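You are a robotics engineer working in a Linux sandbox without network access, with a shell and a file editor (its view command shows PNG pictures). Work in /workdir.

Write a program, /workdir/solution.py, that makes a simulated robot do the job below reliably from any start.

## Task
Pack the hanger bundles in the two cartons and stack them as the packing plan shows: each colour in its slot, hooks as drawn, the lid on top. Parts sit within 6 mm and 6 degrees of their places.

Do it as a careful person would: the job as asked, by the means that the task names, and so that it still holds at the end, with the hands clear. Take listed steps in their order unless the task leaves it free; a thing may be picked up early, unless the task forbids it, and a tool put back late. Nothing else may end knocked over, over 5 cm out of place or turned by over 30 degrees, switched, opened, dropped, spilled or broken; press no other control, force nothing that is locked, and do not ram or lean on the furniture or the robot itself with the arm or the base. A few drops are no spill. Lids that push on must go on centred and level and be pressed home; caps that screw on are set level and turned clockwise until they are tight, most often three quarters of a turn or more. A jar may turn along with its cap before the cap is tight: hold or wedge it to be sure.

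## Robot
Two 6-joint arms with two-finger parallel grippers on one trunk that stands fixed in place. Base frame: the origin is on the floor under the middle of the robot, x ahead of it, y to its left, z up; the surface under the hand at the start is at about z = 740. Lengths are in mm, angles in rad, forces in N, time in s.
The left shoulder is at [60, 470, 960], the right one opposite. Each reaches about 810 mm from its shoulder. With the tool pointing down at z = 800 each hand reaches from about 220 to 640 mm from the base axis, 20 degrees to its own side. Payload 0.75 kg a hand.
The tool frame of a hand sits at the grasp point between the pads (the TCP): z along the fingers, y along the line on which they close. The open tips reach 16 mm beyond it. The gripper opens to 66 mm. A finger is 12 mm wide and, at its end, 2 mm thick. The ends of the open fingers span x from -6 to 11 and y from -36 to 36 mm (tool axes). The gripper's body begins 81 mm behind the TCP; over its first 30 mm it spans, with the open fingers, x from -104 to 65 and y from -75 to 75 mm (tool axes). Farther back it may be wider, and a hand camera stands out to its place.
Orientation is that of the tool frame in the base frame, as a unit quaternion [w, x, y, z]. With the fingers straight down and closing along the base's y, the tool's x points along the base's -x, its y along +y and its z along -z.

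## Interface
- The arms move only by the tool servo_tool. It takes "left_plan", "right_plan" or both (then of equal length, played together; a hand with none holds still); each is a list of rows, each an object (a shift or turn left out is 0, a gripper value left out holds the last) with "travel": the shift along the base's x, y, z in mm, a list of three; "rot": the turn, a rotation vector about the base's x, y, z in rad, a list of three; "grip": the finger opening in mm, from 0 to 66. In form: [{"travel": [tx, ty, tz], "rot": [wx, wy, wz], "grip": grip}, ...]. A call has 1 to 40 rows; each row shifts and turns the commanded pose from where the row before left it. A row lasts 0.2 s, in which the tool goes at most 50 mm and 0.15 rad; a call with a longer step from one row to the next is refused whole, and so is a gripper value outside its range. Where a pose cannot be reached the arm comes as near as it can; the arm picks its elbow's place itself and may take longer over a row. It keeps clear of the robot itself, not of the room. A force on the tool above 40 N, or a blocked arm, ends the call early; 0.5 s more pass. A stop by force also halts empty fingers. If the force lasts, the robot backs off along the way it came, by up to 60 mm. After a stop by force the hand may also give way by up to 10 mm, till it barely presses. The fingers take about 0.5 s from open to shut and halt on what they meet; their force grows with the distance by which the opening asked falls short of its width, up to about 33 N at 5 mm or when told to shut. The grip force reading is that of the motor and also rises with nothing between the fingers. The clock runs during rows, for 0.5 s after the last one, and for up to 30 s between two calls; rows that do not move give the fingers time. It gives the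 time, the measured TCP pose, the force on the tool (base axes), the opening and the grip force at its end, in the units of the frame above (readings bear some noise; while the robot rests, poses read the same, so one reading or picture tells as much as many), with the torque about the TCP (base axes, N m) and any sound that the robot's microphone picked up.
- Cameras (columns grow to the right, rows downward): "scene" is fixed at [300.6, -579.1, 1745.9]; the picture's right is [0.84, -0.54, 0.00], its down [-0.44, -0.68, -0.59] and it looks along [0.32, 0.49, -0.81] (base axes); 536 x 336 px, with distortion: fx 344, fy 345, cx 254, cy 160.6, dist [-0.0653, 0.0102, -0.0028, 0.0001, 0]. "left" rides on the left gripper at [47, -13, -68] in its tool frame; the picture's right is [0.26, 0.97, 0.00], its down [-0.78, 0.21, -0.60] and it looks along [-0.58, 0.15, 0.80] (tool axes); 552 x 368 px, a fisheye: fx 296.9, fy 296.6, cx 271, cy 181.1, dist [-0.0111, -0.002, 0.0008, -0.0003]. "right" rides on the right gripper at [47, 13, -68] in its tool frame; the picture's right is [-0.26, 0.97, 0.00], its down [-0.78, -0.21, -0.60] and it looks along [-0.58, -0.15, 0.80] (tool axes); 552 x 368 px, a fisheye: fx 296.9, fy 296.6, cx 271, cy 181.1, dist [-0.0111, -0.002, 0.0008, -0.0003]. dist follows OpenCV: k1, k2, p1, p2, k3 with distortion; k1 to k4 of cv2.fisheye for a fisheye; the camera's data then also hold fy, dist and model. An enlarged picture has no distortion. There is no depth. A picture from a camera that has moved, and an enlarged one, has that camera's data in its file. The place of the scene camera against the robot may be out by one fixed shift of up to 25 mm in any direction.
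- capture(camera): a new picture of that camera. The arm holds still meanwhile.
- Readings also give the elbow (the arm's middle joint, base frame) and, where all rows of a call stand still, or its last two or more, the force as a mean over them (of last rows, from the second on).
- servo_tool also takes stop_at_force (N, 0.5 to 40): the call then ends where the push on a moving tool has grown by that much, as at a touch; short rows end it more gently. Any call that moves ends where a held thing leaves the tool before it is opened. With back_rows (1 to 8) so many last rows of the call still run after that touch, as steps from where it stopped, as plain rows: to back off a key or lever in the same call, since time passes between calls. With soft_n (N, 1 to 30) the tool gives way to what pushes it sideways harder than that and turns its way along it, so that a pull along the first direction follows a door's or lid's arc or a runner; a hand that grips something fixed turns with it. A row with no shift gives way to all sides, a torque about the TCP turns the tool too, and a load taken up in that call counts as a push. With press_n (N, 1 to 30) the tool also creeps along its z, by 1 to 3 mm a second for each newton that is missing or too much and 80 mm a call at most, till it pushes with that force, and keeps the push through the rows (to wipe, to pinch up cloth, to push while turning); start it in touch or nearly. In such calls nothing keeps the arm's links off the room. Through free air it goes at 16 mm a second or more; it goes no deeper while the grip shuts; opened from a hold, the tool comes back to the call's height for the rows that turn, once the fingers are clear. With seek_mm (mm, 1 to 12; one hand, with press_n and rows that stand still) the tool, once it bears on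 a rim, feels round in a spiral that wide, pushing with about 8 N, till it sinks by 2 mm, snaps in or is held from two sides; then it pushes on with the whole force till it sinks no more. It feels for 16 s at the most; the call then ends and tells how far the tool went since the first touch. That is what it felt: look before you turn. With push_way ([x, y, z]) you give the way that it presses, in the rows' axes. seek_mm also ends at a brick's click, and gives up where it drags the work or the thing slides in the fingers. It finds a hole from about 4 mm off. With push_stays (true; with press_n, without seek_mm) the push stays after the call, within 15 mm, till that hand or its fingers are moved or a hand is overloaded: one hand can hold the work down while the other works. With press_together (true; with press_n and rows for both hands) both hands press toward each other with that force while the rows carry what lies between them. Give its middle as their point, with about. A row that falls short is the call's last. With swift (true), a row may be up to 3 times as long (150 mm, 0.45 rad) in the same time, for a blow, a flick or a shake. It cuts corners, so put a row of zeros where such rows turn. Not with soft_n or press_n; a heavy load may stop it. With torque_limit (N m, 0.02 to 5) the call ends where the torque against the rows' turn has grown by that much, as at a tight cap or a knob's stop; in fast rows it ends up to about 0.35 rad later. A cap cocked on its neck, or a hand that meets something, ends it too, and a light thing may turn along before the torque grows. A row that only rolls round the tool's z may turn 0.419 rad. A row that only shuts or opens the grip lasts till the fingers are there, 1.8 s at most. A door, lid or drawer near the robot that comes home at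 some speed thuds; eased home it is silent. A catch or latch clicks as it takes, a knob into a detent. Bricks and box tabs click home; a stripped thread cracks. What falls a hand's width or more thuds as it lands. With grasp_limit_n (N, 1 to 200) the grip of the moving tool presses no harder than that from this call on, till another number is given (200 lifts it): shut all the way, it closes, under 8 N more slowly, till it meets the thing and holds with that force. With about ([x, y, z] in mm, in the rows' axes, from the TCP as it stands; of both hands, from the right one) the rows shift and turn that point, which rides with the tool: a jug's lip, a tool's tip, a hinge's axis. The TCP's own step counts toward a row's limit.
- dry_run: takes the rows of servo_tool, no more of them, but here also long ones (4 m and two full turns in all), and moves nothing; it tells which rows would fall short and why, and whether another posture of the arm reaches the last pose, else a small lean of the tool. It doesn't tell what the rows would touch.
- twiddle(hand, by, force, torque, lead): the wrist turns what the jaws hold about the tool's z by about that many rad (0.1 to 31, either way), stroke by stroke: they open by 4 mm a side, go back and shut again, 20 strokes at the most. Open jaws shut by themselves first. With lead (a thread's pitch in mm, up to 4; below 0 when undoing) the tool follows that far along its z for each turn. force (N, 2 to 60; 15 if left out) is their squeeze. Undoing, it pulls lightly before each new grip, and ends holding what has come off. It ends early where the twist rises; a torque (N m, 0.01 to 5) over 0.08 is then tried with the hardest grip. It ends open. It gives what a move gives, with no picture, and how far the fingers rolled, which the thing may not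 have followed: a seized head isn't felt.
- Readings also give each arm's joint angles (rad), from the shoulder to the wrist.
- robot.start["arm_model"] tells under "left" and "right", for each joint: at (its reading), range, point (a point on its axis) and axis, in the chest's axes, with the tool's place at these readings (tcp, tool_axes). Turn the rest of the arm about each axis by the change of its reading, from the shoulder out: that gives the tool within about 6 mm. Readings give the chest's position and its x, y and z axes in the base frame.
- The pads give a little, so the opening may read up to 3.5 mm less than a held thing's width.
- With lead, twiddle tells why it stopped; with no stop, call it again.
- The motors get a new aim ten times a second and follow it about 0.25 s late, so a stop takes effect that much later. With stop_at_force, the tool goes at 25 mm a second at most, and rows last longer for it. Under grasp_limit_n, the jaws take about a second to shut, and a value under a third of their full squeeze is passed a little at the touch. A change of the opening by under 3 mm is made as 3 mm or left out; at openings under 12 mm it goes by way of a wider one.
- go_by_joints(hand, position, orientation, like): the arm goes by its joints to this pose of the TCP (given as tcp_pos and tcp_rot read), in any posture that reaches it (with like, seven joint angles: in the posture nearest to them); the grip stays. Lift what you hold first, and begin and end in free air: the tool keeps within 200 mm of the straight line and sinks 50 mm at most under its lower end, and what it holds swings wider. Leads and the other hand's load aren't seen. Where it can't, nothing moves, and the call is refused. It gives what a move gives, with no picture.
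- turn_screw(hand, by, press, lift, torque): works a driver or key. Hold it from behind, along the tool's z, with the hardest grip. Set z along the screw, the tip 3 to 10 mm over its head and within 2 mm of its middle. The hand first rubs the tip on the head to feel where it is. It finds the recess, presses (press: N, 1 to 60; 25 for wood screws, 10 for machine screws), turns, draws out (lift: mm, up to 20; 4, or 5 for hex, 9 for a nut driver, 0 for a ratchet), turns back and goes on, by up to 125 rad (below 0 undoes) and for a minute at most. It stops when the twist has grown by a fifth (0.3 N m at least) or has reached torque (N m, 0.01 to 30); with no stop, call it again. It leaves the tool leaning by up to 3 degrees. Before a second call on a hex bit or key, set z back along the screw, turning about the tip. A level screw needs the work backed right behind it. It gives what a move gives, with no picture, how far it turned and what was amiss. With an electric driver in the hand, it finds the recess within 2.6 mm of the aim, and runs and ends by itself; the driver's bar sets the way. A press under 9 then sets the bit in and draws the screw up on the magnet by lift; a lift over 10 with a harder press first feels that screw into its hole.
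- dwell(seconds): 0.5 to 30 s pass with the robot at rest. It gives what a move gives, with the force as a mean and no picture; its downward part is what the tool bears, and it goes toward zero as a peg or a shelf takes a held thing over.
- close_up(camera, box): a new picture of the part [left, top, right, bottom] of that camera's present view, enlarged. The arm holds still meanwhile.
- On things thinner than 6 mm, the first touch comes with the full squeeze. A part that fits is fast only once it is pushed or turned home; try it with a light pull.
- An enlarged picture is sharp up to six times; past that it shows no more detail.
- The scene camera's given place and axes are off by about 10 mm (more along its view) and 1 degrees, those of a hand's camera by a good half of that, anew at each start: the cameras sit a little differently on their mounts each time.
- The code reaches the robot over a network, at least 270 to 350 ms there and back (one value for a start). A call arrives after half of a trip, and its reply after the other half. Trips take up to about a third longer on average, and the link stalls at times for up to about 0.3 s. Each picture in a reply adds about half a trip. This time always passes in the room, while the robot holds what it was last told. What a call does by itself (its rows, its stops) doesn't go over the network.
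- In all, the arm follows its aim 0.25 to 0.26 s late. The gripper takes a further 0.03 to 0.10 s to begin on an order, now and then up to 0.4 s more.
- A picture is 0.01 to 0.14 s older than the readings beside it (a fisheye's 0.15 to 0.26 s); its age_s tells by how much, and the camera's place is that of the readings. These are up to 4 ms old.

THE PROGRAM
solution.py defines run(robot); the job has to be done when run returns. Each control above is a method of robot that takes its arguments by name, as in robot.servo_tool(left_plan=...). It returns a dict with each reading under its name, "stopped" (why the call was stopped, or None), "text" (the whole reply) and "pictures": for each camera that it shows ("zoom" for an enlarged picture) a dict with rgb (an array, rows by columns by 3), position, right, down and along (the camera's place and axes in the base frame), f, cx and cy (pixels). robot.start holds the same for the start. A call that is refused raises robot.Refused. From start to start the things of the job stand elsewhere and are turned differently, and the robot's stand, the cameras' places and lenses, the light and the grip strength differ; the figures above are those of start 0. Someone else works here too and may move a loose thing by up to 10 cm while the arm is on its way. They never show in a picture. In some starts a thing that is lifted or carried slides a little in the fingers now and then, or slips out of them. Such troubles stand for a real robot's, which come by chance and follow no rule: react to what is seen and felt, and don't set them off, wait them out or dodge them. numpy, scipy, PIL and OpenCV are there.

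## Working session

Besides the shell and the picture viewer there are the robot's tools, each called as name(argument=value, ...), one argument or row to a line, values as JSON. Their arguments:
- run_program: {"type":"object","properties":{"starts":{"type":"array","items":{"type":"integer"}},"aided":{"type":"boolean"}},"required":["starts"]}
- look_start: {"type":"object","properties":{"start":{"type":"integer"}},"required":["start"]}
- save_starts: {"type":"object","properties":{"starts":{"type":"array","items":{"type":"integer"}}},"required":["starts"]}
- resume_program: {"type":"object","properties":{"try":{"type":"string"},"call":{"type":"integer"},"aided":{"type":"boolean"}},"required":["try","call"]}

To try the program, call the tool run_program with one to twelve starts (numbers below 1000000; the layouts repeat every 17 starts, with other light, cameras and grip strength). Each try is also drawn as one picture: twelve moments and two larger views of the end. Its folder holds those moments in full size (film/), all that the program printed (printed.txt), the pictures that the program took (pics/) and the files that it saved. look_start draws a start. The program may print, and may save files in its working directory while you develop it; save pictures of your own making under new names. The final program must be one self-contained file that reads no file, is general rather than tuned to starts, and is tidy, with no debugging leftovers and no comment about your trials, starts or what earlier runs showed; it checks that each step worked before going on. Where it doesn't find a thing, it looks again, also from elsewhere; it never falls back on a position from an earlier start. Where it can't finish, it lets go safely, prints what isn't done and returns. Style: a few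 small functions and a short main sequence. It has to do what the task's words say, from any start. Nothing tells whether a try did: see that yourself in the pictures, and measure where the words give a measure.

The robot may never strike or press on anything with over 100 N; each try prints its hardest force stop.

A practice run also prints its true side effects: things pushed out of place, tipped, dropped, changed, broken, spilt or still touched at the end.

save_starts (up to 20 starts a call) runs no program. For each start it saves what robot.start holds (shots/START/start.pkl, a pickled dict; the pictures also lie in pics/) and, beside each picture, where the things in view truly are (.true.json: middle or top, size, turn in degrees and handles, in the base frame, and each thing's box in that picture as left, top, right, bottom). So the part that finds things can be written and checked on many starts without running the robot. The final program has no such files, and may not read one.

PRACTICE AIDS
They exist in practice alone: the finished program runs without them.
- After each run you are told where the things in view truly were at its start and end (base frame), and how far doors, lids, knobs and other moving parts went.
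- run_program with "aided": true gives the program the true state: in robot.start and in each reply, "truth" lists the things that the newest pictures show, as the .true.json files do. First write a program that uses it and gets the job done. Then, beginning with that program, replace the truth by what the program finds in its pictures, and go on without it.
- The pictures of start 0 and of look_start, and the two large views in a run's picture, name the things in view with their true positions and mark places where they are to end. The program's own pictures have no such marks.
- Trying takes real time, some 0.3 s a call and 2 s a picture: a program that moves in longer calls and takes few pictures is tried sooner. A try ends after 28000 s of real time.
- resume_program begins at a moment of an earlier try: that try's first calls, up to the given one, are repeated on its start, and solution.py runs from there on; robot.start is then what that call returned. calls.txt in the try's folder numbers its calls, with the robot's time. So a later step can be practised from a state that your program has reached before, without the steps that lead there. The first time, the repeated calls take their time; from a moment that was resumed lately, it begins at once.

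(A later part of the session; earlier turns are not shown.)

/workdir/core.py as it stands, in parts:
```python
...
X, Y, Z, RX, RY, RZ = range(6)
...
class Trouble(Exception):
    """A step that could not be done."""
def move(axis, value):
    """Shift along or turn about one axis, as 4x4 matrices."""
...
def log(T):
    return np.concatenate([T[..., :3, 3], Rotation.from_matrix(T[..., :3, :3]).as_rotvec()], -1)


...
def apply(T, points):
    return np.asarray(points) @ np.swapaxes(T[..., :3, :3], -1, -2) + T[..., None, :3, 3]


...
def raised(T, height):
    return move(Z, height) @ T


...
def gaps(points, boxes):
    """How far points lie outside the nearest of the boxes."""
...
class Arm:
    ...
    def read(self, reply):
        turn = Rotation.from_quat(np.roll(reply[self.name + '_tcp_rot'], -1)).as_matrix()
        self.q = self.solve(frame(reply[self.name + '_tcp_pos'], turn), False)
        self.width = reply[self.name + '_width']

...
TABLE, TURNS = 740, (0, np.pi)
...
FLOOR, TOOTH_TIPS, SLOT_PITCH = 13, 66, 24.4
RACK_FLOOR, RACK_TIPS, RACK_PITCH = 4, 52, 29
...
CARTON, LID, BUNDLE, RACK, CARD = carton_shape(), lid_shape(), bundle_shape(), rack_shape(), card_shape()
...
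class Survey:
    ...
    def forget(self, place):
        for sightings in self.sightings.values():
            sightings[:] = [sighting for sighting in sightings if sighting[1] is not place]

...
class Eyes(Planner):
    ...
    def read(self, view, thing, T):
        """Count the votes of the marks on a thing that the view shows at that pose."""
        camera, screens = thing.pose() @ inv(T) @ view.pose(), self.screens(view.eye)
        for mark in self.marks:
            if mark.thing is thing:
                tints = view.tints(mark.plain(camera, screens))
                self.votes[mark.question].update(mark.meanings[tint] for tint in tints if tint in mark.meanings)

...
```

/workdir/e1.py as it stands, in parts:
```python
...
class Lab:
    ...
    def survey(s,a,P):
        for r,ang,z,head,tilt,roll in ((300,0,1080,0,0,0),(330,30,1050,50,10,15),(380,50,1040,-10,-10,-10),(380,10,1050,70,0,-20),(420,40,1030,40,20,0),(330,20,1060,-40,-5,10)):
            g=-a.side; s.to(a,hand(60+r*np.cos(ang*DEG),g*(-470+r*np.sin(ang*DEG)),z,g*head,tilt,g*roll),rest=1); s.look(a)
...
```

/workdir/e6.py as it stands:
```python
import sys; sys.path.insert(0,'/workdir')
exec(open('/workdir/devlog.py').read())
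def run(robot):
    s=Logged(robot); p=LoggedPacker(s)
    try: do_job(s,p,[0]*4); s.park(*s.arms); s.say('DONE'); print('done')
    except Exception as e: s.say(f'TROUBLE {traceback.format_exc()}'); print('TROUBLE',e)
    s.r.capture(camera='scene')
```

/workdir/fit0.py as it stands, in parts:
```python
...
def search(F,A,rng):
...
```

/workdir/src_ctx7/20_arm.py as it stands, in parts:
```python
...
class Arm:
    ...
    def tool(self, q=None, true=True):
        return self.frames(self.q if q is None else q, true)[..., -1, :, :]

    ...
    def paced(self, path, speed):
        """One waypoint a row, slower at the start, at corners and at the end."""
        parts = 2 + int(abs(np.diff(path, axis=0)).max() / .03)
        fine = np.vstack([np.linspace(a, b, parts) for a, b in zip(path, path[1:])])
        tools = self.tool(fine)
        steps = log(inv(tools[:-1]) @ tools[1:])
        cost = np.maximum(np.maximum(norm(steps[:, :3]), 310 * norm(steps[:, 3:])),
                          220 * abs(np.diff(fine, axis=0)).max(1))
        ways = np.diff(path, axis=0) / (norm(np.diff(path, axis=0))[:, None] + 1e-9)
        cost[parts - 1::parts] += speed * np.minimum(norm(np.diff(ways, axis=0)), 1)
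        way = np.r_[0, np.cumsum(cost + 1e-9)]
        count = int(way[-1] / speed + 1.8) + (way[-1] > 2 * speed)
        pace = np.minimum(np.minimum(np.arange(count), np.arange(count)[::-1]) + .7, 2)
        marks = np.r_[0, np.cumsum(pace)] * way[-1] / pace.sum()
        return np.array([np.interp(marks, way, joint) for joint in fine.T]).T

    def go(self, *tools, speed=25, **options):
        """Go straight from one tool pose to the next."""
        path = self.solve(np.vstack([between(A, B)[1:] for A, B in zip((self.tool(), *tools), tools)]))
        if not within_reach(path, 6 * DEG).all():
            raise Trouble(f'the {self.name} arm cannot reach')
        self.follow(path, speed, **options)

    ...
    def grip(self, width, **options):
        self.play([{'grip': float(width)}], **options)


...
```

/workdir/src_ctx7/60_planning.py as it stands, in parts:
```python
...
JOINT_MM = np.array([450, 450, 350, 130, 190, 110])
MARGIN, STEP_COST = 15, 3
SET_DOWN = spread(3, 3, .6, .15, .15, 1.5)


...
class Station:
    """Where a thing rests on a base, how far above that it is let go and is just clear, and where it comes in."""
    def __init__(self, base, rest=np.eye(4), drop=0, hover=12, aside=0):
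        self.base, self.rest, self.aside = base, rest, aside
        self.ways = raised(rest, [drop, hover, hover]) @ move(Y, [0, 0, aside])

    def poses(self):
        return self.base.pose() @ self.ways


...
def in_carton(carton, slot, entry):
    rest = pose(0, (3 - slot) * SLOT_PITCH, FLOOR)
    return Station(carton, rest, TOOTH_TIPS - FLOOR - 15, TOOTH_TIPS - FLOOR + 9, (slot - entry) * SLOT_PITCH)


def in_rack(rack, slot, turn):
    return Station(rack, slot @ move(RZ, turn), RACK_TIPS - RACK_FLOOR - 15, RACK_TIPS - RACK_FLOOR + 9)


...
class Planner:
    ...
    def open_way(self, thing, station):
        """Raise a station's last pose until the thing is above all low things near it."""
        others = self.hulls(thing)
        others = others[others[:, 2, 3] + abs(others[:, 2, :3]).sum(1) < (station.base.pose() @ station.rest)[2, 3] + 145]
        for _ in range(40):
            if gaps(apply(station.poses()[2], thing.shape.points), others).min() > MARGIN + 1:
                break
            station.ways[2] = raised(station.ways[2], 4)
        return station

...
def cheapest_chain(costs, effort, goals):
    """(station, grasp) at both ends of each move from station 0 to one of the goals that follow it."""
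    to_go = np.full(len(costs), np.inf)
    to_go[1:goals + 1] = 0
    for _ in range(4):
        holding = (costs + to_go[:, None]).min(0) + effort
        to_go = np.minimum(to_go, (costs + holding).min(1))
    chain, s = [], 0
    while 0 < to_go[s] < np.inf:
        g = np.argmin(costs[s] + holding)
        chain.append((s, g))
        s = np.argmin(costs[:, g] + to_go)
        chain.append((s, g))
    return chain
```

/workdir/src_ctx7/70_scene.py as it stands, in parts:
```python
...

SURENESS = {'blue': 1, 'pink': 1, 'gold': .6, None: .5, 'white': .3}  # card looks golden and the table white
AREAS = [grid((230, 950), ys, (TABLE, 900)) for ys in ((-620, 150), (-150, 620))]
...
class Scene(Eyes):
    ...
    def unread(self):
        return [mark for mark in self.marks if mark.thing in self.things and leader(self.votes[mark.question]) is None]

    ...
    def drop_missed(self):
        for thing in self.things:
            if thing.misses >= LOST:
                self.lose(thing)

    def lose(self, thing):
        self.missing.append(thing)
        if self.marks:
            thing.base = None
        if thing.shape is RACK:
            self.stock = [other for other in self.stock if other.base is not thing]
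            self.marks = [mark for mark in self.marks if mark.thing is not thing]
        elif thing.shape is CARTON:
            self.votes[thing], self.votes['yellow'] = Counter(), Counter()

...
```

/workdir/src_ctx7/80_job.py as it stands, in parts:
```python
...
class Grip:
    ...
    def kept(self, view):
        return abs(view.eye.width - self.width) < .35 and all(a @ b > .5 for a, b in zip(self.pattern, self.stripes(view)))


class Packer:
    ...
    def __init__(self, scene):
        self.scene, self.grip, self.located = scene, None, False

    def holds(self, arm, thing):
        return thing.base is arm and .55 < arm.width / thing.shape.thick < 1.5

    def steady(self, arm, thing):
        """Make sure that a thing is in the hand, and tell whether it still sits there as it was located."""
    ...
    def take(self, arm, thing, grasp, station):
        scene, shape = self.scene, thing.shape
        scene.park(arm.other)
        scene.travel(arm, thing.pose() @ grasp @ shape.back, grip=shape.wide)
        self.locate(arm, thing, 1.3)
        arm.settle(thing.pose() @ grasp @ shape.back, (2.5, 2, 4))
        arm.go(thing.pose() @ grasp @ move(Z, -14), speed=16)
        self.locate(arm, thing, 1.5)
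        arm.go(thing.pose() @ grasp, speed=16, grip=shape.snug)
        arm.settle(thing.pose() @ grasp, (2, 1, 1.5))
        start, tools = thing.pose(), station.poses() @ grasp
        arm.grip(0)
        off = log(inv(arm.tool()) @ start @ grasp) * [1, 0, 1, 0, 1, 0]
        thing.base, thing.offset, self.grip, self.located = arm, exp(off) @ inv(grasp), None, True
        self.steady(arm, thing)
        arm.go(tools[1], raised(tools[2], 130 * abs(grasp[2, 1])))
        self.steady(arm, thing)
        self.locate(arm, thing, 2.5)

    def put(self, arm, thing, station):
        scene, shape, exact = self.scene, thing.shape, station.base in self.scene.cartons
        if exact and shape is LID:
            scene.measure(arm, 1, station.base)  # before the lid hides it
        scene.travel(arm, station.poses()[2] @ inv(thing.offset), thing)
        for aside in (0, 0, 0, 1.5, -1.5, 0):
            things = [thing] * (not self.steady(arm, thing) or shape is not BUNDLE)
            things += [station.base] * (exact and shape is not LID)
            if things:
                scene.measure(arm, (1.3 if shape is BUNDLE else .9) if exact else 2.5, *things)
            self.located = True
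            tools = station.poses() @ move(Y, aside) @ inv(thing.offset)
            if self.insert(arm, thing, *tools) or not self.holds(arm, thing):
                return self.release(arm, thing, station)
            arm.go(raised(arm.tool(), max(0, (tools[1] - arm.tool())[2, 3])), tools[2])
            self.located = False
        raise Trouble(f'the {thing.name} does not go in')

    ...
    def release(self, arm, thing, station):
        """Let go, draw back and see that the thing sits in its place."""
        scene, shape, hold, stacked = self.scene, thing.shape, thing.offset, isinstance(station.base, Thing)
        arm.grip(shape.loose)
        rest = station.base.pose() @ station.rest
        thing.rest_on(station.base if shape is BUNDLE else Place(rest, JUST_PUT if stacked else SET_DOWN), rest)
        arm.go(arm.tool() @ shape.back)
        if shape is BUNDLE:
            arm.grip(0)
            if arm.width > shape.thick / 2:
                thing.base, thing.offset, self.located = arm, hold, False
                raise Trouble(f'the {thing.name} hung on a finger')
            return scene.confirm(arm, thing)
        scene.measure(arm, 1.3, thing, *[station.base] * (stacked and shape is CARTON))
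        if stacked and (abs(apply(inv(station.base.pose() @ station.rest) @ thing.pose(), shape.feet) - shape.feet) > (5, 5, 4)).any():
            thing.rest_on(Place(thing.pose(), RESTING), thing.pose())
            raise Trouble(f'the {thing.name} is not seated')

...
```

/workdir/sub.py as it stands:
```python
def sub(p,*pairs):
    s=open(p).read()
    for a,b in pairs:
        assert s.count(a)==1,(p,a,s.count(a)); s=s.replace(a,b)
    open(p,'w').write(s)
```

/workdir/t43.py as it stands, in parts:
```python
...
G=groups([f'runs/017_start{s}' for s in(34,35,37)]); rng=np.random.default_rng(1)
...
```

```bash
cd /workdir && export OMP_NUM_THREADS=1 && cat > /tmp/ed.py <<'EOF'
from sub import sub
sub('src/70_scene.py',
("SURENESS = {'blue': 1, 'pink': 1, 'gold': .6, None: .5, 'white': .3}  # card looks golden and the table white",
 "SURENESS = {'blue': 1, 'pink': 1, None: .8, 'gold': .6, 'white': .3}  # card looks golden and the table white"),
("""        for _ in range(4):
            self.drop_missed()
            if self.missing:""","""        for attempt in range(6):
            self.drop_missed()
            for thing in {mark.thing for mark in self.unread() if attempt in (2, 4)}:
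                self.lose(thing)
            if self.missing:"""),
("""        if self.marks:
            thing.base = None
""","""        if self.marks:
            self.survey.forget(thing.base)
            thing.base = None
"""))
sub('src/60_planning.py',
("self.ways = raised(rest, [drop, hover, hover]) @ move(Y, [0, 0, aside])","self.ways = raised(rest, [drop, hover, max(hover, 32)]) @ move(Y, [0, 0, aside])"),
("return Station(carton, rest, TOOTH_TIPS - FLOOR - 15, TOOTH_TIPS","return Station(carton, rest, DROP, TOOTH_TIPS"),
("slot @ move(RZ, turn), RACK_TIPS - RACK_FLOOR - 15, RACK_TIPS","slot @ move(RZ, turn), -3, RACK_TIPS"),
("MARGIN, STEP_COST = 15, 3\n","MARGIN, STEP_COST = 15, 3\nDROP = 38  # a bundle this far over its seat is between the teeth, with the fingers above its neighbours\n"))
sub('src/20_arm.py',
("""        ways = np.diff(path, axis=0) /""","""        cost *= np.interp(fine[1:, 2], [.55, 1.1], [2.2, 1])
        ways = np.diff(path, axis=0) /"""),
("slower at the start, at corners and at the end.","slower at the start, at corners, at full stretch and at the end."))
sub('src/80_job.py',
("self.width) < .35","self.width) < .5"),
("self.scene, self.grip, self.located = scene, None, False","self.scene, self.grip, self.located, self.widest = scene, None, False, 0"),
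("""        self.steady(arm, thing)
        arm.go(tools[1], raised""","""        self.widest = max(BUNDLE.thick, arm.width + .4)
        self.steady(arm, thing)
        arm.go(tools[1], raised"""),
("""            self.located = True
            tools =""","""            self.located = True
            if exact and shape is BUNDLE and arm.width > self.widest:
                raise Trouble(f'the {thing.name} has slid down to the fingertips')
            tools ="""),
("""        scene, shape, hold, stacked = self.scene, thing.shape, thing.offset, isinstance(station.base, Thing)
        arm.grip(shape.loose)
        rest""","""        scene, shape, stacked = self.scene, thing.shape, isinstance(station.base, Thing)
        arm.grip(shape.loose)
        if shape is BUNDLE:
            arm.go(raised(arm.tool(), DROP - (station.ways[0] - station.rest)[2, 3]))
            arm.grip(0)
            if self.holds(arm, thing):
                self.located = False
                raise Trouble(f'the {thing.name} hangs on a finger')
        rest"""),
("""        if shape is BUNDLE:
            arm.grip(0)
            if arm.width > shape.thick / 2:
                thing.base, thing.offset, self.located = arm, hold, False
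                raise Trouble(f'the {thing.name} hung on a finger')
            return""","""        if shape is BUNDLE:
            return"""))
EOF
PYTHONPATH=. python3 /tmp/ed.py && python3 build.py && grep -n "def put_aside" -A14 src/80_job.py && (python3 offline.py 0 1 2 3 4 5 6 7 8 > o1.txt & python3 offline.py 9 10 11 12 13 14 15 16 > o2.txt; wait; cat o1.txt o2.txt)
```

```text
130:    def put_aside(self, thing, stops):
131-        """Put a thing that is still held on one of the stops."""
132-        scene, arm, grasp = self.scene, thing.base, inv(thing.offset)
133-        ways = np.array([stop.poses() for stop in stops])
134-        costs = reach_costs([arm], thing.shape, ways, grasp[None])[:, 0] + norm((ways[:, 0] - thing.pose())[:, :3, 3]) / 800
135-        usable = (stops[i] for i in np.argsort(costs) if costs[i] < np.inf and scene.fits(arm, thing, grasp, stops[i]))
136-        for stop in islice(usable, 3):
137-            with suppress(Trouble):
138-                if self.holds(arm, thing):
139-                    arm.go(scene.open_way(thing, Station(thing, hover=0)).poses()[2] @ inv(thing.offset))
140-                    self.put(arm, thing, scene.open_way(thing, stop))
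141-
142-    def let_go(self):
143-        """Set down what is held, open the hands and draw them back from the things."""
144-        for arm in self.scene.arms:
0 ok 15s rows 1514 calls 302 moves 19
1 ok 18s rows 1645 calls 326 moves 20
2 ok 15s rows 1648 calls 291 moves 18
3 ok 19s rows 1621 calls 278 moves 17
4 ok 14s rows 1417 calls 278 moves 17
5 ok 18s rows 1551 calls 314 moves 19
6 ok 18s rows 1494 calls 290 moves 18
7 ok 20s rows 2187 calls 397 moves 24
8 ok 17s rows 1666 calls 290 moves 18
9 ok 18s rows 1570 calls 315 moves 19
10 ok 20s rows 1386 calls 278 moves 17
11 ok 14s rows 1400 calls 277 moves 17
12 ok 16s rows 1382 calls 278 moves 17
13 ok 18s rows 1605 calls 302 moves 19
14 ok 15s rows 1403 calls 278 moves 17
15 ok 19s rows 1626 calls 277 moves 17
16 ok 15s rows 1386 calls 278 moves 17
```

```bash
cd /workdir && export OMP_NUM_THREADS=1 && cat > /tmp/ed.py <<'EOF'
from sub import sub
sub('src/60_planning.py',
("[drop, hover, max(hover, 32)]","[drop, hover, hover]"),
("""            if gaps(apply(station.poses()[2], thing.shape.points), others).min() > MARGIN + 1:
""","""            T = station.poses()[2]
            if T[2, 3] > TABLE + 2 * MARGIN and gaps(apply(T, thing.shape.points), others).min() > MARGIN + 1:
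"""))
sub('devlog.py',("SPOIL=4","SPOIL=0"))
EOF
PYTHONPATH=. python3 /tmp/ed.py && python3 build.py e6.py; python3 offline.py 7 13
```

```text
7 ok 11s rows 2067 calls 386 moves 23
13 ok 18s rows 1556 calls 301 moves 19
```

run_program(
  starts=[12,37,38,39,40,41,42,43],
  aided=true,
)

```text
start 12: the program ran to its end; ended at 1247 s after 772 calls; force stops 0; side effects: none; picture: runs/019_start12/film.png
truly, at the start (base frame, mm): yellow banded carton middle [566.0, 101.0, 816.0], turned 80.0 degrees; green banded carton middle [668.0, -238.0, 816.0], turned -60.0 degrees; carton lid middle [606.0, 447.0, 765.0], turned -84.0 degrees; gold hanger bundle middle [346.0, -233.0, 808.0], turned -98.0 degrees; gold hanger bundle middle [328.0, 404.0, 808.0], turned -84.0 degrees; white hanger bundle middle [432.0, -246.0, 808.0], turned -98.0 degrees; white hanger bundle middle [415.0, 413.0, 808.0], turned 96.0 degrees; pink hanger bundle middle [270.0, 397.0, 808.0], turned -84.0 degrees; blue hanger bundle middle [288.0, -225.0, 808.0], turned -98.0 degrees; blue hanger bundle middle [403.0, -242.0, 808.0], turned -98.0 degrees; white hanger bundle middle [357.0, 407.0, 808.0], turned -84.0 degrees; pink hanger bundle middle [461.0, -250.0, 808.0], turned -98.0 degrees; pink hanger bundle middle [443.0, 416.0, 808.0], turned -84.0 degrees; gold hanger bundle middle [299.0, 400.0, 808.0], turned 96.0 degrees; gold hanger bundle middle [375.0, -238.0, 808.0], turned 82.0 degrees; blue hanger bundle middle [386.0, 410.0, 808.0], turned -84.0 degrees
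truly, at the end (base frame, mm): yellow banded carton middle [327.0, 62.0, 816.0], turned -89.0 degrees; green banded carton middle [327.0, 61.0, 960.0], turned -89.0 degrees; carton lid middle [328.0, 61.0, 1039.0], turned -89.0 degrees; bundle holder middle [357.0, 407.0, 766.0], turned -84.0 degrees
the gold bundle has slid down to the fingertips: trying again
the gold bundle has slid down to the fingertips: trying again
the white bundle has slid down to the fingertips: trying again
done

start 37: the program ran to its end; ended at 1088 s after 610 calls; force stops 0; side effects: none; picture: runs/019_start37/film.png
truly, at the start (base frame, mm): yellow banded carton middle [456.0, 11.0, 816.0], turned -171.0 degrees; green banded carton middle [615.0, -340.0, 816.0], turned -103.0 degrees; carton lid middle [605.0, 307.0, 765.0], turned -96.0 degrees; gold hanger bundle middle [320.0, -321.0, 808.0], turned -85.0 degrees; gold hanger bundle middle [318.0, 327.0, 808.0], turned -100.0 degrees; white hanger bundle middle [407.0, -313.0, 808.0], turned -85.0 degrees; white hanger bundle middle [404.0, 311.0, 808.0], turned 80.0 degrees; pink hanger bundle middle [261.0, 337.0, 808.0], turned -100.0 degrees; blue hanger bundle middle [262.0, -326.0, 808.0], turned -85.0 degrees; blue hanger bundle middle [378.0, -316.0, 808.0], turned -85.0 degrees; white hanger bundle middle [347.0, 321.0, 808.0], turned -100.0 degrees; pink hanger bundle middle [436.0, -310.0, 808.0], turned -85.0 degrees; pink hanger bundle middle [432.0, 306.0, 808.0], turned -100.0 degrees; gold hanger bundle middle [290.0, 332.0, 808.0], turned 80.0 degrees; gold hanger bundle middle [349.0, -318.0, 808.0], turned 95.0 degrees; blue hanger bundle middle [375.0, 316.0, 808.0], turned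 -100.0 degrees
truly, at the end (base frame, mm): yellow banded carton middle [311.0, 3.0, 816.0], turned 90.0 degrees; green banded carton middle [312.0, 2.0, 960.0], turned 90.0 degrees; carton lid middle [310.0, 4.0, 1039.0], turned -90.0 degrees; bundle holder middle [347.0, 321.0, 766.0], turned -100.0 degrees; bundle holder middle [349.0, -318.0, 766.0], turned -85.0 degrees
the gold bundle has slid down to the fingertips: trying again
done

start 38: the program ran to its end; ended at 1245 s after 630 calls; force stops 0; side effects: none; picture: runs/019_start38/film.png
truly, at the start (base frame, mm): yellow banded carton middle [584.0, 103.0, 816.0], turned -2.0 degrees; green banded carton middle [753.0, -178.0, 816.0], turned -77.0 degrees; carton lid middle [703.0, 407.0, 765.0], turned -82.0 degrees; gold hanger bundle middle [430.0, -251.0, 808.0], turned -83.0 degrees; gold hanger bundle middle [417.0, 370.0, 808.0], turned -94.0 degrees; white hanger bundle middle [517.0, -241.0, 808.0], turned -83.0 degrees; white hanger bundle middle [504.0, 363.0, 808.0], turned 86.0 degrees; pink hanger bundle middle [359.0, 374.0, 808.0], turned -94.0 degrees; blue hanger bundle middle [373.0, -258.0, 808.0], turned -83.0 degrees; blue hanger bundle middle [488.0, -244.0, 808.0], turned -83.0 degrees; white hanger bundle middle [446.0, 367.0, 808.0], turned -94.0 degrees; pink hanger bundle middle [545.0, -238.0, 808.0], turned -83.0 degrees; pink hanger bundle middle [533.0, 361.0, 808.0], turned -94.0 degrees; gold hanger bundle middle [388.0, 372.0, 808.0], turned 86.0 degrees; gold hanger bundle middle [459.0, -248.0, 808.0], turned 97.0 degrees; blue hanger bundle middle [475.0, 365.0, 808.0], turned -94.0 degrees
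truly, at the end (base frame, mm): yellow banded carton middle [410.0, 63.0, 816.0], turned -89.0 degrees; green banded carton middle [753.0, -178.0, 816.0], turned -77.0 degrees; carton lid middle [703.0, 407.0, 765.0], turned -82.0 degrees; gold hanger bundle middle [430.0, -251.0, 808.0], turned -83.0 degrees; gold hanger bundle middle [417.0, 370.0, 808.0], turned -94.0 degrees; white hanger bundle middle [517.0, -241.0, 808.0], turned -83.0 degrees; white hanger bundle middle [504.0, 363.0, 808.0], turned 86.0 degrees; pink hanger bundle middle [359.0, 374.0, 808.0], turned -94.0 degrees; blue hanger bundle middle [373.0, -258.0, 808.0], turned -83.0 degrees; blue hanger bundle middle [481.0, 51.0, 849.0], turned -90.0 degrees; white hanger bundle middle [446.0, 367.0, 808.0], turned -94.0 degrees; pink hanger bundle middle [545.0, -238.0, 808.0], turned -83.0 degrees; pink hanger bundle middle [533.0, 361.0, 808.0], turned -94.0 degrees; gold hanger bundle middle [388.0, 372.0, 808.0], turned 86.0 degrees; gold hanger bundle middle [459.0, -248.0, 808.0], turned 97.0 degrees; blue hanger bundle middle [475.0, 365.0, 808.0], turned -94.0 degrees
the blue bundle hangs on a finger: trying again
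TROUBLE cannot make out the blue bundle

start 39: the program ran to its end; ended at 894 s after 552 calls; force stops 0; side effects: none; picture: runs/019_start39/film.png
truly, at the start (base frame, mm): yellow banded carton middle [484.0, -94.0, 816.0], turned -21.0 degrees; green banded carton middle [687.0, -405.0, 816.0], turned 172.0 degrees; carton lid middle [586.0, 222.0, 765.0], turned -87.0 degrees; gold hanger bundle middle [369.0, -380.0, 808.0], turned -89.0 degrees; gold hanger bundle middle [327.0, 204.0, 808.0], turned -89.0 degrees; white hanger bundle middle [456.0, -379.0, 808.0], turned -89.0 degrees; white hanger bundle middle [414.0, 205.0, 808.0], turned 91.0 degrees; pink hanger bundle middle [269.0, 203.0, 808.0], turned -89.0 degrees; blue hanger bundle middle [311.0, -381.0, 808.0], turned -89.0 degrees; blue hanger bundle middle [427.0, -380.0, 808.0], turned -89.0 degrees; white hanger bundle middle [356.0, 204.0, 808.0], turned -89.0 degrees; pink hanger bundle middle [485.0, -379.0, 808.0], turned -89.0 degrees; pink hanger bundle middle [443.0, 205.0, 808.0], turned -89.0 degrees; gold hanger bundle middle [298.0, 203.0, 808.0], turned 91.0 degrees; gold hanger bundle middle [398.0, -380.0, 808.0], turned 91.0 degrees; blue hanger bundle middle [385.0, 204.0, 808.0], turned -89.0 degrees
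truly, at the end (base frame, mm): yellow banded carton middle [328.0, -89.0, 816.0], turned -88.0 degrees; green banded carton middle [328.0, -88.0, 960.0], turned -88.0 degrees; carton lid middle [328.0, -87.0, 1039.0], turned -88.0 degrees; bundle holder middle [398.0, -380.0, 766.0], turned -89.0 degrees
done

start 40: the program ran to its end; ended at 1038 s after 606 calls; force stops 0; side effects: none; picture: runs/019_start40/film.png
truly, at the start (base frame, mm): yellow banded carton middle [537.0, 116.0, 816.0], turned -14.0 degrees; green banded carton middle [755.0, -236.0, 816.0], turned -59.0 degrees; carton lid middle [705.0, 433.0, 765.0], turned -91.0 degrees; gold hanger bundle middle [409.0, -195.0, 808.0], turned -96.0 degrees; gold hanger bundle middle [428.0, 415.0, 808.0], turned -97.0 degrees; white hanger bundle middle [495.0, -205.0, 808.0], turned -96.0 degrees; white hanger bundle middle [514.0, 404.0, 808.0], turned 83.0 degrees; pink hanger bundle middle [370.0, 422.0, 808.0], turned -97.0 degrees; blue hanger bundle middle [351.0, -189.0, 808.0], turned -96.0 degrees; blue hanger bundle middle [466.0, -202.0, 808.0], turned -96.0 degrees; white hanger bundle middle [456.0, 411.0, 808.0], turned -97.0 degrees; pink hanger bundle middle [524.0, -208.0, 808.0], turned -96.0 degrees; pink hanger bundle middle [543.0, 400.0, 808.0], turned -97.0 degrees; gold hanger bundle middle [399.0, 418.0, 808.0], turned 83.0 degrees; gold hanger bundle middle [438.0, -198.0, 808.0], turned 84.0 degrees; blue hanger bundle middle [485.0, 407.0, 808.0], turned -97.0 degrees
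truly, at the end (base frame, mm): yellow banded carton middle [410.0, 94.0, 816.0], turned -94.0 degrees; green banded carton middle [411.0, 94.0, 960.0], turned -94.0 degrees; carton lid middle [411.0, 96.0, 1039.0], turned -94.0 degrees; bundle holder middle [456.0, 411.0, 766.0], turned -97.0 degrees
done

start 41: the program ran to its end; ended at 515 s after 302 calls; force stops 0; side effects: none; picture: runs/019_start41/film.png
truly, at the start (base frame, mm): yellow banded carton middle [660.0, -105.0, 816.0], turned 11.0 degrees; green banded carton middle [688.0, -475.0, 816.0], turned -145.0 degrees; carton lid middle [597.0, 217.0, 765.0], turned -91.0 degrees; gold hanger bundle middle [316.0, -275.0, 808.0], turned -96.0 degrees; gold hanger bundle middle [319.0, 158.0, 808.0], turned -80.0 degrees; white hanger bundle middle [402.0, -283.0, 808.0], turned -96.0 degrees; white hanger bundle middle [405.0, 172.0, 808.0], turned 100.0 degrees; pink hanger bundle middle [262.0, 148.0, 808.0], turned -80.0 degrees; blue hanger bundle middle [258.0, -269.0, 808.0], turned -96.0 degrees; blue hanger bundle middle [373.0, -280.0, 808.0], turned -96.0 degrees; white hanger bundle middle [348.0, 163.0, 808.0], turned -80.0 degrees; pink hanger bundle middle [431.0, -286.0, 808.0], turned -96.0 degrees; pink hanger bundle middle [434.0, 177.0, 808.0], turned -80.0 degrees; gold hanger bundle middle [291.0, 153.0, 808.0], turned 100.0 degrees; gold hanger bundle middle [344.0, -277.0, 808.0], turned 84.0 degrees; blue hanger bundle middle [377.0, 168.0, 808.0], turned -80.0 degrees
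truly, at the end (base frame, mm): yellow banded carton middle [628.0, -232.0, 816.0], turned -170.0 degrees; green banded carton middle [628.0, -232.0, 960.0], turned -170.0 degrees; carton lid middle [597.0, 217.0, 765.0], turned -91.0 degrees; gold hanger bundle middle [319.0, 158.0, 808.0], turned -80.0 degrees; white hanger bundle middle [405.0, 172.0, 808.0], turned 100.0 degrees; pink hanger bundle middle [262.0, 148.0, 808.0], turned -80.0 degrees; white hanger bundle middle [348.0, 163.0, 808.0], turned -80.0 degrees; pink hanger bundle middle [434.0, 177.0, 808.0], turned -80.0 degrees; gold hanger bundle middle [291.0, 153.0, 808.0], turned 100.0 degrees; blue hanger bundle middle [377.0, 168.0, 808.0], turned -80.0 degrees; bundle holder middle [344.0, -277.0, 766.0], turned -96.0 degrees
no way to move the white bundle: trying again
no way to move the white bundle: trying again
no way to move the white bundle: trying again
no way to move the white bundle: trying again
no way to move the white bundle: trying again
no way to move the white bundle: trying again
no way to move the white bundle: trying again
no way to move the white bundle: trying again
no way to move the white bundle: trying again
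no way to move the white bundle: trying again
TROUBLE the white bundle is not in its place

start 42: the program ran to its end; ended at 1198 s after 698 calls; force stops 0; side effects: none; picture: runs/019_start42/film.png
truly, at the start (base frame, mm): yellow banded carton middle [412.0, -53.0, 816.0], turned -73.0 degrees; green banded carton middle [756.0, -164.0, 816.0], turned -84.0 degrees; carton lid middle [599.0, 335.0, 765.0], turned -79.0 degrees; gold hanger bundle middle [363.0, -388.0, 808.0], turned -98.0 degrees; gold hanger bundle middle [307.0, 301.0, 808.0], turned -96.0 degrees; white hanger bundle middle [449.0, -400.0, 808.0], turned -98.0 degrees; white hanger bundle middle [393.0, 291.0, 808.0], turned 84.0 degrees; pink hanger bundle middle [249.0, 308.0, 808.0], turned -96.0 degrees; blue hanger bundle middle [305.0, -380.0, 808.0], turned -98.0 degrees; blue hanger bundle middle [420.0, -396.0, 808.0], turned -98.0 degrees; white hanger bundle middle [335.0, 298.0, 808.0], turned -96.0 degrees; pink hanger bundle middle [477.0, -404.0, 808.0], turned -98.0 degrees; pink hanger bundle middle [422.0, 288.0, 808.0], turned -96.0 degrees; gold hanger bundle middle [278.0, 304.0, 808.0], turned 84.0 degrees; gold hanger bundle middle [391.0, -392.0, 808.0], turned 82.0 degrees; blue hanger bundle middle [364.0, 295.0, 808.0], turned -96.0 degrees
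truly, at the end (base frame, mm): yellow banded carton middle [306.0, -3.0, 816.0], turned 91.0 degrees; green banded carton middle [306.0, -4.0, 960.0], turned 91.0 degrees; carton lid middle [306.0, -2.0, 1039.0], turned -89.0 degrees; bundle holder middle [391.0, -392.0, 766.0], turned -98.0 degrees; bundle holder middle [335.0, 298.0, 766.0], turned -96.0 degrees
the white bundle has slid down to the fingertips: trying again
done

start 43: the program ran to its end; ended at 1548 s after 750 calls; force stops 0; side effects: none; picture: runs/019_start43/film.png
truly, at the start (base frame, mm): yellow banded carton middle [572.0, -22.0, 816.0], turned -165.0 degrees; green banded carton middle [705.0, -400.0, 816.0], turned -81.0 degrees; carton lid middle [694.0, 310.0, 765.0], turned -91.0 degrees; gold hanger bundle middle [422.0, -299.0, 808.0], turned -92.0 degrees; gold hanger bundle middle [419.0, 275.0, 808.0], turned -96.0 degrees; white hanger bundle middle [509.0, -302.0, 808.0], turned -92.0 degrees; white hanger bundle middle [505.0, 266.0, 808.0], turned 84.0 degrees; pink hanger bundle middle [361.0, 281.0, 808.0], turned -96.0 degrees; blue hanger bundle middle [364.0, -296.0, 808.0], turned -92.0 degrees; blue hanger bundle middle [480.0, -301.0, 808.0], turned -92.0 degrees; white hanger bundle middle [448.0, 272.0, 808.0], turned -96.0 degrees; pink hanger bundle middle [538.0, -303.0, 808.0], turned -92.0 degrees; pink hanger bundle middle [534.0, 264.0, 808.0], turned -96.0 degrees; gold hanger bundle middle [390.0, 278.0, 808.0], turned 84.0 degrees; gold hanger bundle middle [451.0, -300.0, 808.0], turned 88.0 degrees; blue hanger bundle middle [477.0, 269.0, 808.0], turned -96.0 degrees
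truly, at the end (base frame, mm): yellow banded carton middle [409.0, 0.0, 816.0], turned -90.0 degrees; green banded carton middle [705.0, -400.0, 816.0], turned -81.0 degrees; carton lid middle [694.0, 310.0, 765.0], turned -91.0 degrees; gold hanger bundle middle [422.0, -299.0, 808.0], turned -92.0 degrees; gold hanger bundle middle [419.0, 275.0, 808.0], turned -96.0 degrees; white hanger bundle middle [509.0, -302.0, 808.0], turned -92.0 degrees; white hanger bundle middle [506.0, 269.0, 808.0], turned 84.0 degrees; pink hanger bundle middle [361.0, 281.0, 808.0], turned -96.0 degrees; blue hanger bundle middle [460.0, -2.0, 817.0], turned -90.0 degrees; blue hanger bundle middle [482.0, 1.0, 817.0], turned -90.0 degrees; white hanger bundle middle [448.0, 272.0, 808.0], turned -96.0 degrees; pink hanger bundle middle [444.0, 3.0, 868.0], turned -90.0 degrees; pink hanger bundle middle [534.0, 264.0, 808.0], turned -96.0 degrees; gold hanger bundle middle [390.0, 278.0, 808.0], turned 84.0 degrees; gold hanger bundle middle [451.0, -300.0, 808.0], turned 88.0 degrees; blue hanger bundle middle [477.0, 269.0, 808.0], turned -96.0 degrees
the right arm cannot reach: trying again
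TROUBLE cannot make out the pink bundle
```

```bash
cd /workdir; for s in 12 37 38 39 40 41 42 43; do grep -h -E "SURVEY|BAD" runs/019_start$s/log.txt | cut -c1-140; done; echo; awk '/SURVEY/{f=1} f' runs/019_start38/log.txt | head -50 | sed 's/  */ /g' | cut -c1-200
```

```text
 71  182 SURVEY views [18, 13] worst 1.5 bad 0 plan True hooks {0: 20} cpu 26
 65  167 SURVEY views [14, 14] worst 1.2 bad 0 plan True hooks {0: 20} cpu 30
 51  122 SURVEY views [12, 11] worst 1.6 bad 0 plan True hooks {0: 26} cpu 12
 53  143 SURVEY views [14, 10] worst 2.0 bad 0 plan True hooks {0: 20} cpu 13
 61  167 SURVEY views [14, 14] worst 1.2 bad 0 plan True hooks {0: 16} cpu 14
 54  140 SURVEY views [14, 10] worst 1.9 bad 0 plan True hooks {0: 20} cpu 16
 99  247 SURVEY views [16, 18] worst 1.1 bad 0 plan True hooks {0: 28} cpu 69
 92  236 SURVEY views [15, 16] worst 1.3 bad 0 plan True hooks {0: 19} cpu 64

 51 122 SURVEY views [12, 11] worst 1.6 bad 0 plan True hooks {0: 26} cpu 12
 51 122 lower carton: left tilt 0 roll 0 at [-136. 3.] from [590. 101.] -> GOAL [413. 50. 740. -90.] aside 0
 54 131 before |l +low 0.70/38 v[1.1]
 54 131 lower moved [0.1 -0.0 0.2 0.0 -0.0 -0.1] err [-0.6 0.5 -0.0] yaw 0.3 tilt 0/0.0 low 740/740
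 57 134 near |l -low 0.57/30 v[2.1] |s +low 1.00/299 v[0.7]
 57 134 lower moved [-0.9 0.4 0.0 0.0 0.0 0.0] err [1.2 -0.5 -0.0] yaw 0.3 tilt 0/0.0 low 740/740
 62 139 held |l v[11.8] |s +low 1.00/296 v[1.7]
 62 139 lower moved [-3.1 0.9 -1.7 0.1 1.1 0.1] err [0.6 -0.6 -0.1] yaw 0.1 tilt 2/1.8 low 761/761
 65 145 over |l v[11.7] |s +low 0.96/196 v[1.4]
 65 145 lower moved [-1.2 -2.2 -1.7 -0.1 0.4 -0.0] err [1.4 -0.3 -1.8] yaw 0.4 tilt 0/0.4 low 769/771
 73 155 down19 from [0.3 0.7 0.8] to [0.0 0.5 0.8 -0.0 0.1 -0.0] w 4.5 f [1.3, -2.6, 3.1] err [1.2 -0.3 -0.8] yaw -0.2 tilt 0/0.1 low 740/741
 77 158 after |l -low 0.60/36 v[5.3] |s +low 0.99/158 v[1.0]
 77 158 lower moved [0.2 0.0 0.1 0.0 0.0 0.0] err [0.7 -0.3 -0.1] yaw -0.2 tilt 0/0.0 low 740/740
 77 158 blue bundle: right tilt 41 roll 0 at [ 7. -0.] from [ 493. -245.] -> GOAL [486. 50. 791. -90.] aside -49
 88 178 over |r +low 1.00/102 v[1.0]
 88 178 lower moved [0.2 0.5 -0.1 -0.0 -0.0 -0.2] err [0.5 -1.0 0.0] yaw -0.0 tilt 0/0.0 low 740/740
 88 178 over w 13.7 err [-0.2 -0.7 0.6] yaw -0.2 tilt 1/0.3 low 907/907
 94 188 down19 from [0.2 0.5 0.7] to [-0.2 2.1 5.3 0.2 0.5 0.0] w 13.7 f [-10.0, -10.6, 1.5] err [-4.8 -0.1 2.1] yaw -1.0 tilt 7/0.5 low 782/796
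 95 188 in 93/90 90/92 91/95 72/69
 98 192 !!! ASIDE the blue bundle hangs on a finger err [1.8 0.6 -7.0] yaw -0.2 tilt 17/0.3 low 749/792
 98 192 !!! RECOVER the blue bundle hangs on a finger widths [66.0, 16.3]
101 198 !!! lose blue bundle
103 202 |s -low 0.20/182!
104 202 |s -low 0.20/183!!
106 208 |l -low 0.18/88!!!
106 208 !!! lose lower carton
107 208 |s
107 208 try lower carton [416.2 61.5 740. -88.8] +low 0.92/141
109 212 |l
110 212 |s
112 216 |l
113 216 |s
115 220 |l
116 220 |s
118 225 |l
119 225 |s
121 231 |l
122 231 |s
124 238 |l
125 238 |s
127 242 |l
128 242 |s
130 250 |l
131 250 |s
133 254 |l
134 254 |s
136 261 |l
137 261 |s
139 267 |l
140 267 |s
```

```bash
cd /workdir && awk '/SURVEY/{f=1} f' runs/019_start43/log.txt | sed -n 1,75p | sed 's/  */ /g' | cut -c1-200 | tail -48
```

```text
164 349 over |r +low 1.00/105 v[1.0]
164 349 lower moved [0.5 0.8 0.2 -0.0 0.0 -0.1] err [-0.9 -1.2 0.0] yaw -0.3 tilt 0/0.0 low 740/740
164 349 over w 13.4 err [-1.3 -0.7 0.1] yaw -0.1 tilt 0/0.2 low 908/908
169 358 down19 from [0.2 0.6 2.1] to [0.8 0.3 0.0 0.1 -0.2 0.1] w 13.4 f [1.6, 2.0, 1.2] err [-0.0 -1.1 -0.5] yaw -0.4 tilt 0/0.2 low 790/791
170 358 in 89/79 86/93 92/98 84/95
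175 364 after 5 calls err [0.6 -0.9 0.5] yaw -0.3 tilt 0/0.0 low 753/753
175 364 pink bundle: right tilt 28 roll 0 at [ 4. -0.] from [ 536. -307.] -> GOAL [429. -17. 791. -91.] aside 0
185 379 over |r +low 1.00/105 v[1.1]
185 379 lower moved [-0.2 -0.1 0.1 0.0 0.0 -0.0] err [-0.7 -1.0 -0.0] yaw -0.3 tilt 0/0.0 low 740/740
185 379 over w 13.6 err [-0.9 -0.2 -0.2] yaw -0.3 tilt 1/0.5 low 907/907
191 388 !! STANDS19 from [0.4 0.3 0.9] to [-0.5 2.1 6.2 0.4 0.4 -0.4] w 13.6 f [2.2, -0.8, 5.5] err [-5.1 -0.2 2.2] yaw -0.9 tilt 8/0.6 low 783/797
191 388 !! NOT IN 85/83 82/97 90/99
200 405 over |r -low 0.15/75! v[12.8 3.6] |s +low 0.93/117 +pin 0.55/70 v[2.8 1.7] |l +low 0.99/313 +pin 0.59/132 v[1.5 0.8] |l +low 0.94/254 +pin 0.67/129 v[1.1 0.7]
200 405 pink moved [-18.3 2.7 3.6 1.2 8.6 -0.8] err [2.2 -0.1 0.9] yaw -0.1 tilt 8/8.5 low 894/901
200 405 lower moved [-6.7 1.1 -0.0 0.0 -0.1 0.4] err [-0.5 0.1 -0.0] yaw 0.3 tilt 0/0.1 low 740/740
200 405 over w 13.4 err [2.2 -0.1 0.9] yaw -0.1 tilt 8/8.5 low 894/901
209 419 down19 from [0.0 0.0 0.9] to [0.4 2.1 4.6 0.2 0.2 -0.5] w 13.3 f [2.5, -2.2, 11.3] err [-4.2 0.9 3.8] yaw -0.3 tilt 8/0.3 low 782/795
210 419 !! SLID 55/74 89/92 !49/81 err [-4.1 0.9 2.8] yaw -0.3 tilt 8/0.3 low 781/795
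210 419 !! NOT IN
219 438 over |r -low 0.15/87! v[12.8 3.6] |s +low 0.96/127 +pin 0.58/75 v[2.8 1.6] |l +low 0.99/295 +pin 0.57/125 v[1.4 0.9] |l +low 0.98/261 +pin 0.58/129 v[1.1 0.7]
219 438 pink moved [-15.9 -0.4 0.7 0.0 7.4 -0.1] err [2.8 0.9 0.9] yaw 0.1 tilt 7/6.6 low 890/895
219 438 lower moved [-5.0 1.5 -0.3 -0.0 0.1 0.2] err [-0.3 0.4 0.3] yaw 0.0 tilt 0/0.0 low 740/740
219 438 over w 13.2 err [2.8 0.9 0.9] yaw 0.1 tilt 7/6.6 low 890/895
219 438 !! NOT IN 91/91
219 438 !!! ASIDE the right arm cannot reach err [2.8 0.9 0.9] yaw 0.1 tilt 7/6.6 low 890/895
219 438 !!! RECOVER the right arm cannot reach widths [65.9, 13.2]
221 441 !!! lose pink bundle
223 446 |s
224 446 |s
226 451 |l
227 451 |s
229 456 |l
230 456 |s
232 464 |l
233 464 |s
235 468 |l
236 468 |s
238 475 |l
239 475 |s
241 483 |l
242 483 |s
244 491 |l
245 491 |s
247 495 |l
248 495 |s
250 499 |l
251 499 |s
253 505 |l
```

```bash
cd /workdir && awk '/SURVEY/{f=1} f' runs/019_start41/log.txt | grep -E "carton|RECOVER|lid" | head -20 | sed 's/  */ /g' | cut -c1-200; awk '/SURVEY/{f=1} f' runs/019_start41/log.txt | head -12 | sed 's/  */ /g' | cut -c1-200
```

```text
 54 140 lower carton: right tilt 32 roll 0 at [-136. 11.] from [ 665. -103.] -> stop [ 600. -186. 740. -71.] aside 0
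 78 176 lower carton: right tilt 18 roll 0 at [136. 8.] from [ 601. -188.] -> GOAL [ 634. -228. 740. -170.] aside 0
263 442 upper carton: right tilt 0 roll 0 at [136. 3.] from [ 695. -471.] -> GOAL [ 634. -229. 883. -170.] aside 0
301 514 !!! RECOVER no way to move the white bundle widths [66.0, 25.7]
301 514 !!! RECOVER no way to move the white bundle widths [66.0, 25.7]
301 514 !!! RECOVER no way to move the white bundle widths [66.0, 25.7]
301 514 !!! RECOVER no way to move the white bundle widths [66.0, 25.7]
301 514 !!! RECOVER no way to move the white bundle widths [66.0, 25.7]
301 514 !!! RECOVER no way to move the white bundle widths [66.0, 25.7]
301 514 !!! RECOVER no way to move the white bundle widths [66.0, 25.7]
301 514 !!! RECOVER no way to move the white bundle widths [66.0, 25.7]
301 514 !!! RECOVER no way to move the white bundle widths [66.0, 25.7]
301 514 !!! RECOVER no way to move the white bundle widths [66.0, 25.7]
 self.bring(bundles[slot], [in_carton(carton, slot, entry) for entry in slots[i:]])
 54 140 SURVEY views [14, 10] worst 1.9 bad 0 plan True hooks {0: 20} cpu 16
 54 140 lower carton: right tilt 32 roll 0 at [-136. 11.] from [ 665. -103.] -> stop [ 600. -186. 740. -71.] aside 0
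 56 147 before |r +low 0.76/102 v[0.8]
 56 147 lower moved [-0.1 -0.0 0.1 0.0 0.0 -0.2] err [1.8 0.7 0.2] yaw 0.0 tilt 0/0.1 low 740/740
 59 149 near |r -low 0.15/39! v[3.6] |s +low 0.98/303 v[1.2]
 59 149 lower moved [-0.2 2.1 0.4 0.1 0.0 0.2] err [2.0 -2.1 -0.1] yaw -0.2 tilt 0/0.1 low 740/740
 64 154 held |r +low 0.65/49 v[4.7] |s +low 0.90/280 v[0.9]
 64 154 lower moved [-3.2 -0.1 -3.6 0.0 1.4 0.1] err [0.9 -1.0 1.2] yaw 0.1 tilt 2/2.3 low 760/759
 67 160 over |r +low 0.73/53 v[4.3] |s +low 0.84/145 v[1.0]
 67 160 lower moved [-0.4 -1.6 -2.0 -0.1 0.3 0.1] err [0.8 0.7 0.3] yaw -0.3 tilt 1/0.6 low 765/765
 75 172 down19 from [0.8 1.8 3.3] to [2.2 0.3 0.1 -0.1 -0.5 -0.2] w 4.6 f [4.1, 3.5, 4.1] err [0.3 1.7 0.9] yaw -0.0 tilt 0/0.5 low 740/739
 78 176 after |r +low 0.92/137 v[1.0]
```

```bash
cd /workdir && cat > t51.py <<'EOF'
import re,glob,numpy as np
np.set_printoptions(precision=1,suppress=True,linewidth=200)
rows=[]
for d in sorted(glob.glob('runs/01[89]_*')):
    L=open(d+'/log.txt').read().split('\n'); goal=False; spoilt=False
    for i,l in enumerate(L):
        if re.search(r'^ *\d+ +\d+ [a-z]',l) and '->' in l: goal='bundle' in l and 'GOAL' in l; who=l.split(':')[1].split()[:3]
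        if 'ASIDE' in l: goal=False
        if 'over w' in l: spoilt=False
        if 'spoilt' in l: spoilt=True
        m=re.search(r'(down19|STANDS19) from \[(.*?)\] to \[(.*?)\] w (\S+) f \[(.*?)\].*tilt (\d+)/(\S+) low (\d+)/(\d+)',l)
        if m and goal and not (d.endswith('018_start12') and int(l.split()[0])>395):
            to=np.array(m[3].split(),float); rows.append((d[5:],int(l.split()[0]),m[1],spoilt,to,int(m[6]),int(m[8])-int(m[9]),who,m[5],L[i+1][9:70]))
bad=[r for r in rows if r[5]>=3 or r[2][0]=='S']; good=[r for r in rows if not any(r is b for b in bad)]
print(len(good),len(bad)); G=np.array([r[4] for r in good]); print('mean',G.mean(0),'sd',G.std(0),'max',G.max(0),'min',G.min(0))
print(np.sort(G[:,2])[-12:])
for r in bad: print(*r)
EOF
python3 t51.py
```

```text
110 21
mean [-0.1  0.   0.3  0.   0.  -0. ] sd [0.8 0.7 1.6 0.2 0.2 0.2] max [2.2 1.9 4.4 0.4 0.5 0.6] min [-2.  -1.8 -5.  -0.5 -0.5 -0.4]
[2.5 2.6 2.6 2.6 2.7 3.  3.2 3.3 3.7 4.1 4.2 4.4]
018_start12 145 STANDS19 False [-1.4  1.  17.7  0.3  0.4 -0. ] 2 -1 ['right', 'tilt', '35'] -2.9, -4.5, 4.2   !! NOT IN 90/93 91/97
018_start12 160 STANDS19 False [-4.5  3.2 14.4  0.4  1.3 -0.6] 1 0 ['right', 'tilt', '35'] 0.8, -0.5, 12.8   !! NOT IN !44/67(w12.7) 92/97
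018_start12 198 STANDS19 True [-7.   0.9 11.8  0.6  1.4  0.1] 4 -8 ['right', 'tilt', '28'] 0.1, 1.6, 8.0   !! NOT IN 89/95 83/92 90/97
018_start23 286 STANDS19 True [-7.8  1.8 12.4  0.5  1.8 -0.4] 4 -6 ['right', 'tilt', '35'] 4.6, 9.4, 10.8   !! NOT IN 69/96 57/95
018_start23 509 STANDS19 True [-3.3  5.   6.4  0.9 -0.6  0.6] 6 -8 ['left', 'tilt', '28'] 5.9, 5.7, 14.1   !! NOT IN 95/95
018_start36 212 STANDS19 False [ 3.7 -2.2 10.6 -0.4 -1.2 -0.4] 3 -2 ['right', 'tilt', '20'] 0.4, -3.1, 12.8   !! NOT IN 92/82 78/83 96/98
018_start36 373 STANDS19 False [-4.1 -2.9 13.3 -0.7  1.4  0.4] 1 4 ['left', 'tilt', '35'] 4.3, 0.0, 16.5   !! NOT IN 97/86
019_start12 291 STANDS19 False [-2.1  0.8 11.4  0.1  0.9 -0.4] 4 -7 ['right', 'tilt', '20'] 2.2, -2.1, 18.3   !! NOT IN 83/95 77/87 89/97
019_start12 734 down19 False [-0.6 -0.1 -1.2 -0.3  0.1 -0.1] 3 -8 ['left', 'tilt', '20'] 5.5, -9.8, 0.3   in 90/91 93/94
019_start37 374 down19 False [ 2.1 -1.9  4.1 -0.   0.3  0.5] 6 -10 ['left', 'tilt', '35'] 4.8, 1.1, 13.3   !! SLID 82/76 71/80 90/88 !40/44(w13.3) err [-3.4 0.0 4.2] 
019_start37 416 STANDS19 False [-0.3 -1.5 10.  -0.5  0.7  0.1] 3 -3 ['left', 'tilt', '35'] 7.6, -9.1, 3.2   !! NOT IN 68/79 69/64 84/89
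019_start37 504 STANDS19 False [-1.  -0.7 17.8 -0.4  0.5  0. ] 1 1 ['left', 'tilt', '35'] 1.6, -2.3, 1.0   !! NOT IN 89/77
019_start38 94 down19 False [-0.2  2.1  5.3  0.2  0.5  0. ] 7 -14 ['right', 'tilt', '41'] -10.0, -10.6, 1.5   in 93/90 90/92 91/95 72/69
019_start39 445 STANDS19 False [ 1.   5.4  9.9  0.2 -1.1  1. ] 5 -9 ['left', 'tilt', '46'] 4.8, 0.6, 12.7   !! NOT IN 96/96 93/90 97/95
019_start40 112 down19 False [-0.4  0.4  1.7  0.3  0.2 -0.1] 5 -9 ['right', 'tilt', '46'] 0.7, 0.3, 0.2   in 87/72 77/91 91/94 84/61
019_start40 164 STANDS19 False [-6.6 -0.6 12.5  0.5  1.4  0.3] 4 -6 ['right', 'tilt', '41'] -2.1, -0.2, 4.4   !! NOT IN 81/83 81/95
019_start40 189 STANDS19 False [-8.2 -1.  12.   0.5  1.5  0.4] 5 -9 ['right', 'tilt', '41'] 5.3, 9.8, 8.7   !! NOT IN 86/82 89/91
019_start40 203 STANDS19 False [-1.2  0.7 17.7 -0.   0.2 -0. ] 1 0 ['right', 'tilt', '41'] 0.2, -1.5, 5.2   !! NOT IN !65/1 90/93
019_start40 474 STANDS19 False [-1.5  3.1  6.9  0.5 -0.5  0.8] 5 -8 ['left', 'tilt', '28'] 3.3, 4.0, 11.8   !! NOT IN 76/90
019_start43 191 STANDS19 False [-0.5  2.1  6.2  0.4  0.4 -0.4] 8 -14 ['right', 'tilt', '28'] 2.2, -0.8, 5.5   !! NOT IN 85/83 82/97 90/99
019_start43 209 down19 False [ 0.4  2.1  4.6  0.2  0.2 -0.5] 8 -13 ['right', 'tilt', '28'] 2.5, -2.2, 11.3   !! SLID 55/74 89/92 !49/81 err [-4.1 0.9 2.8] yaw -0.3 tilt
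```

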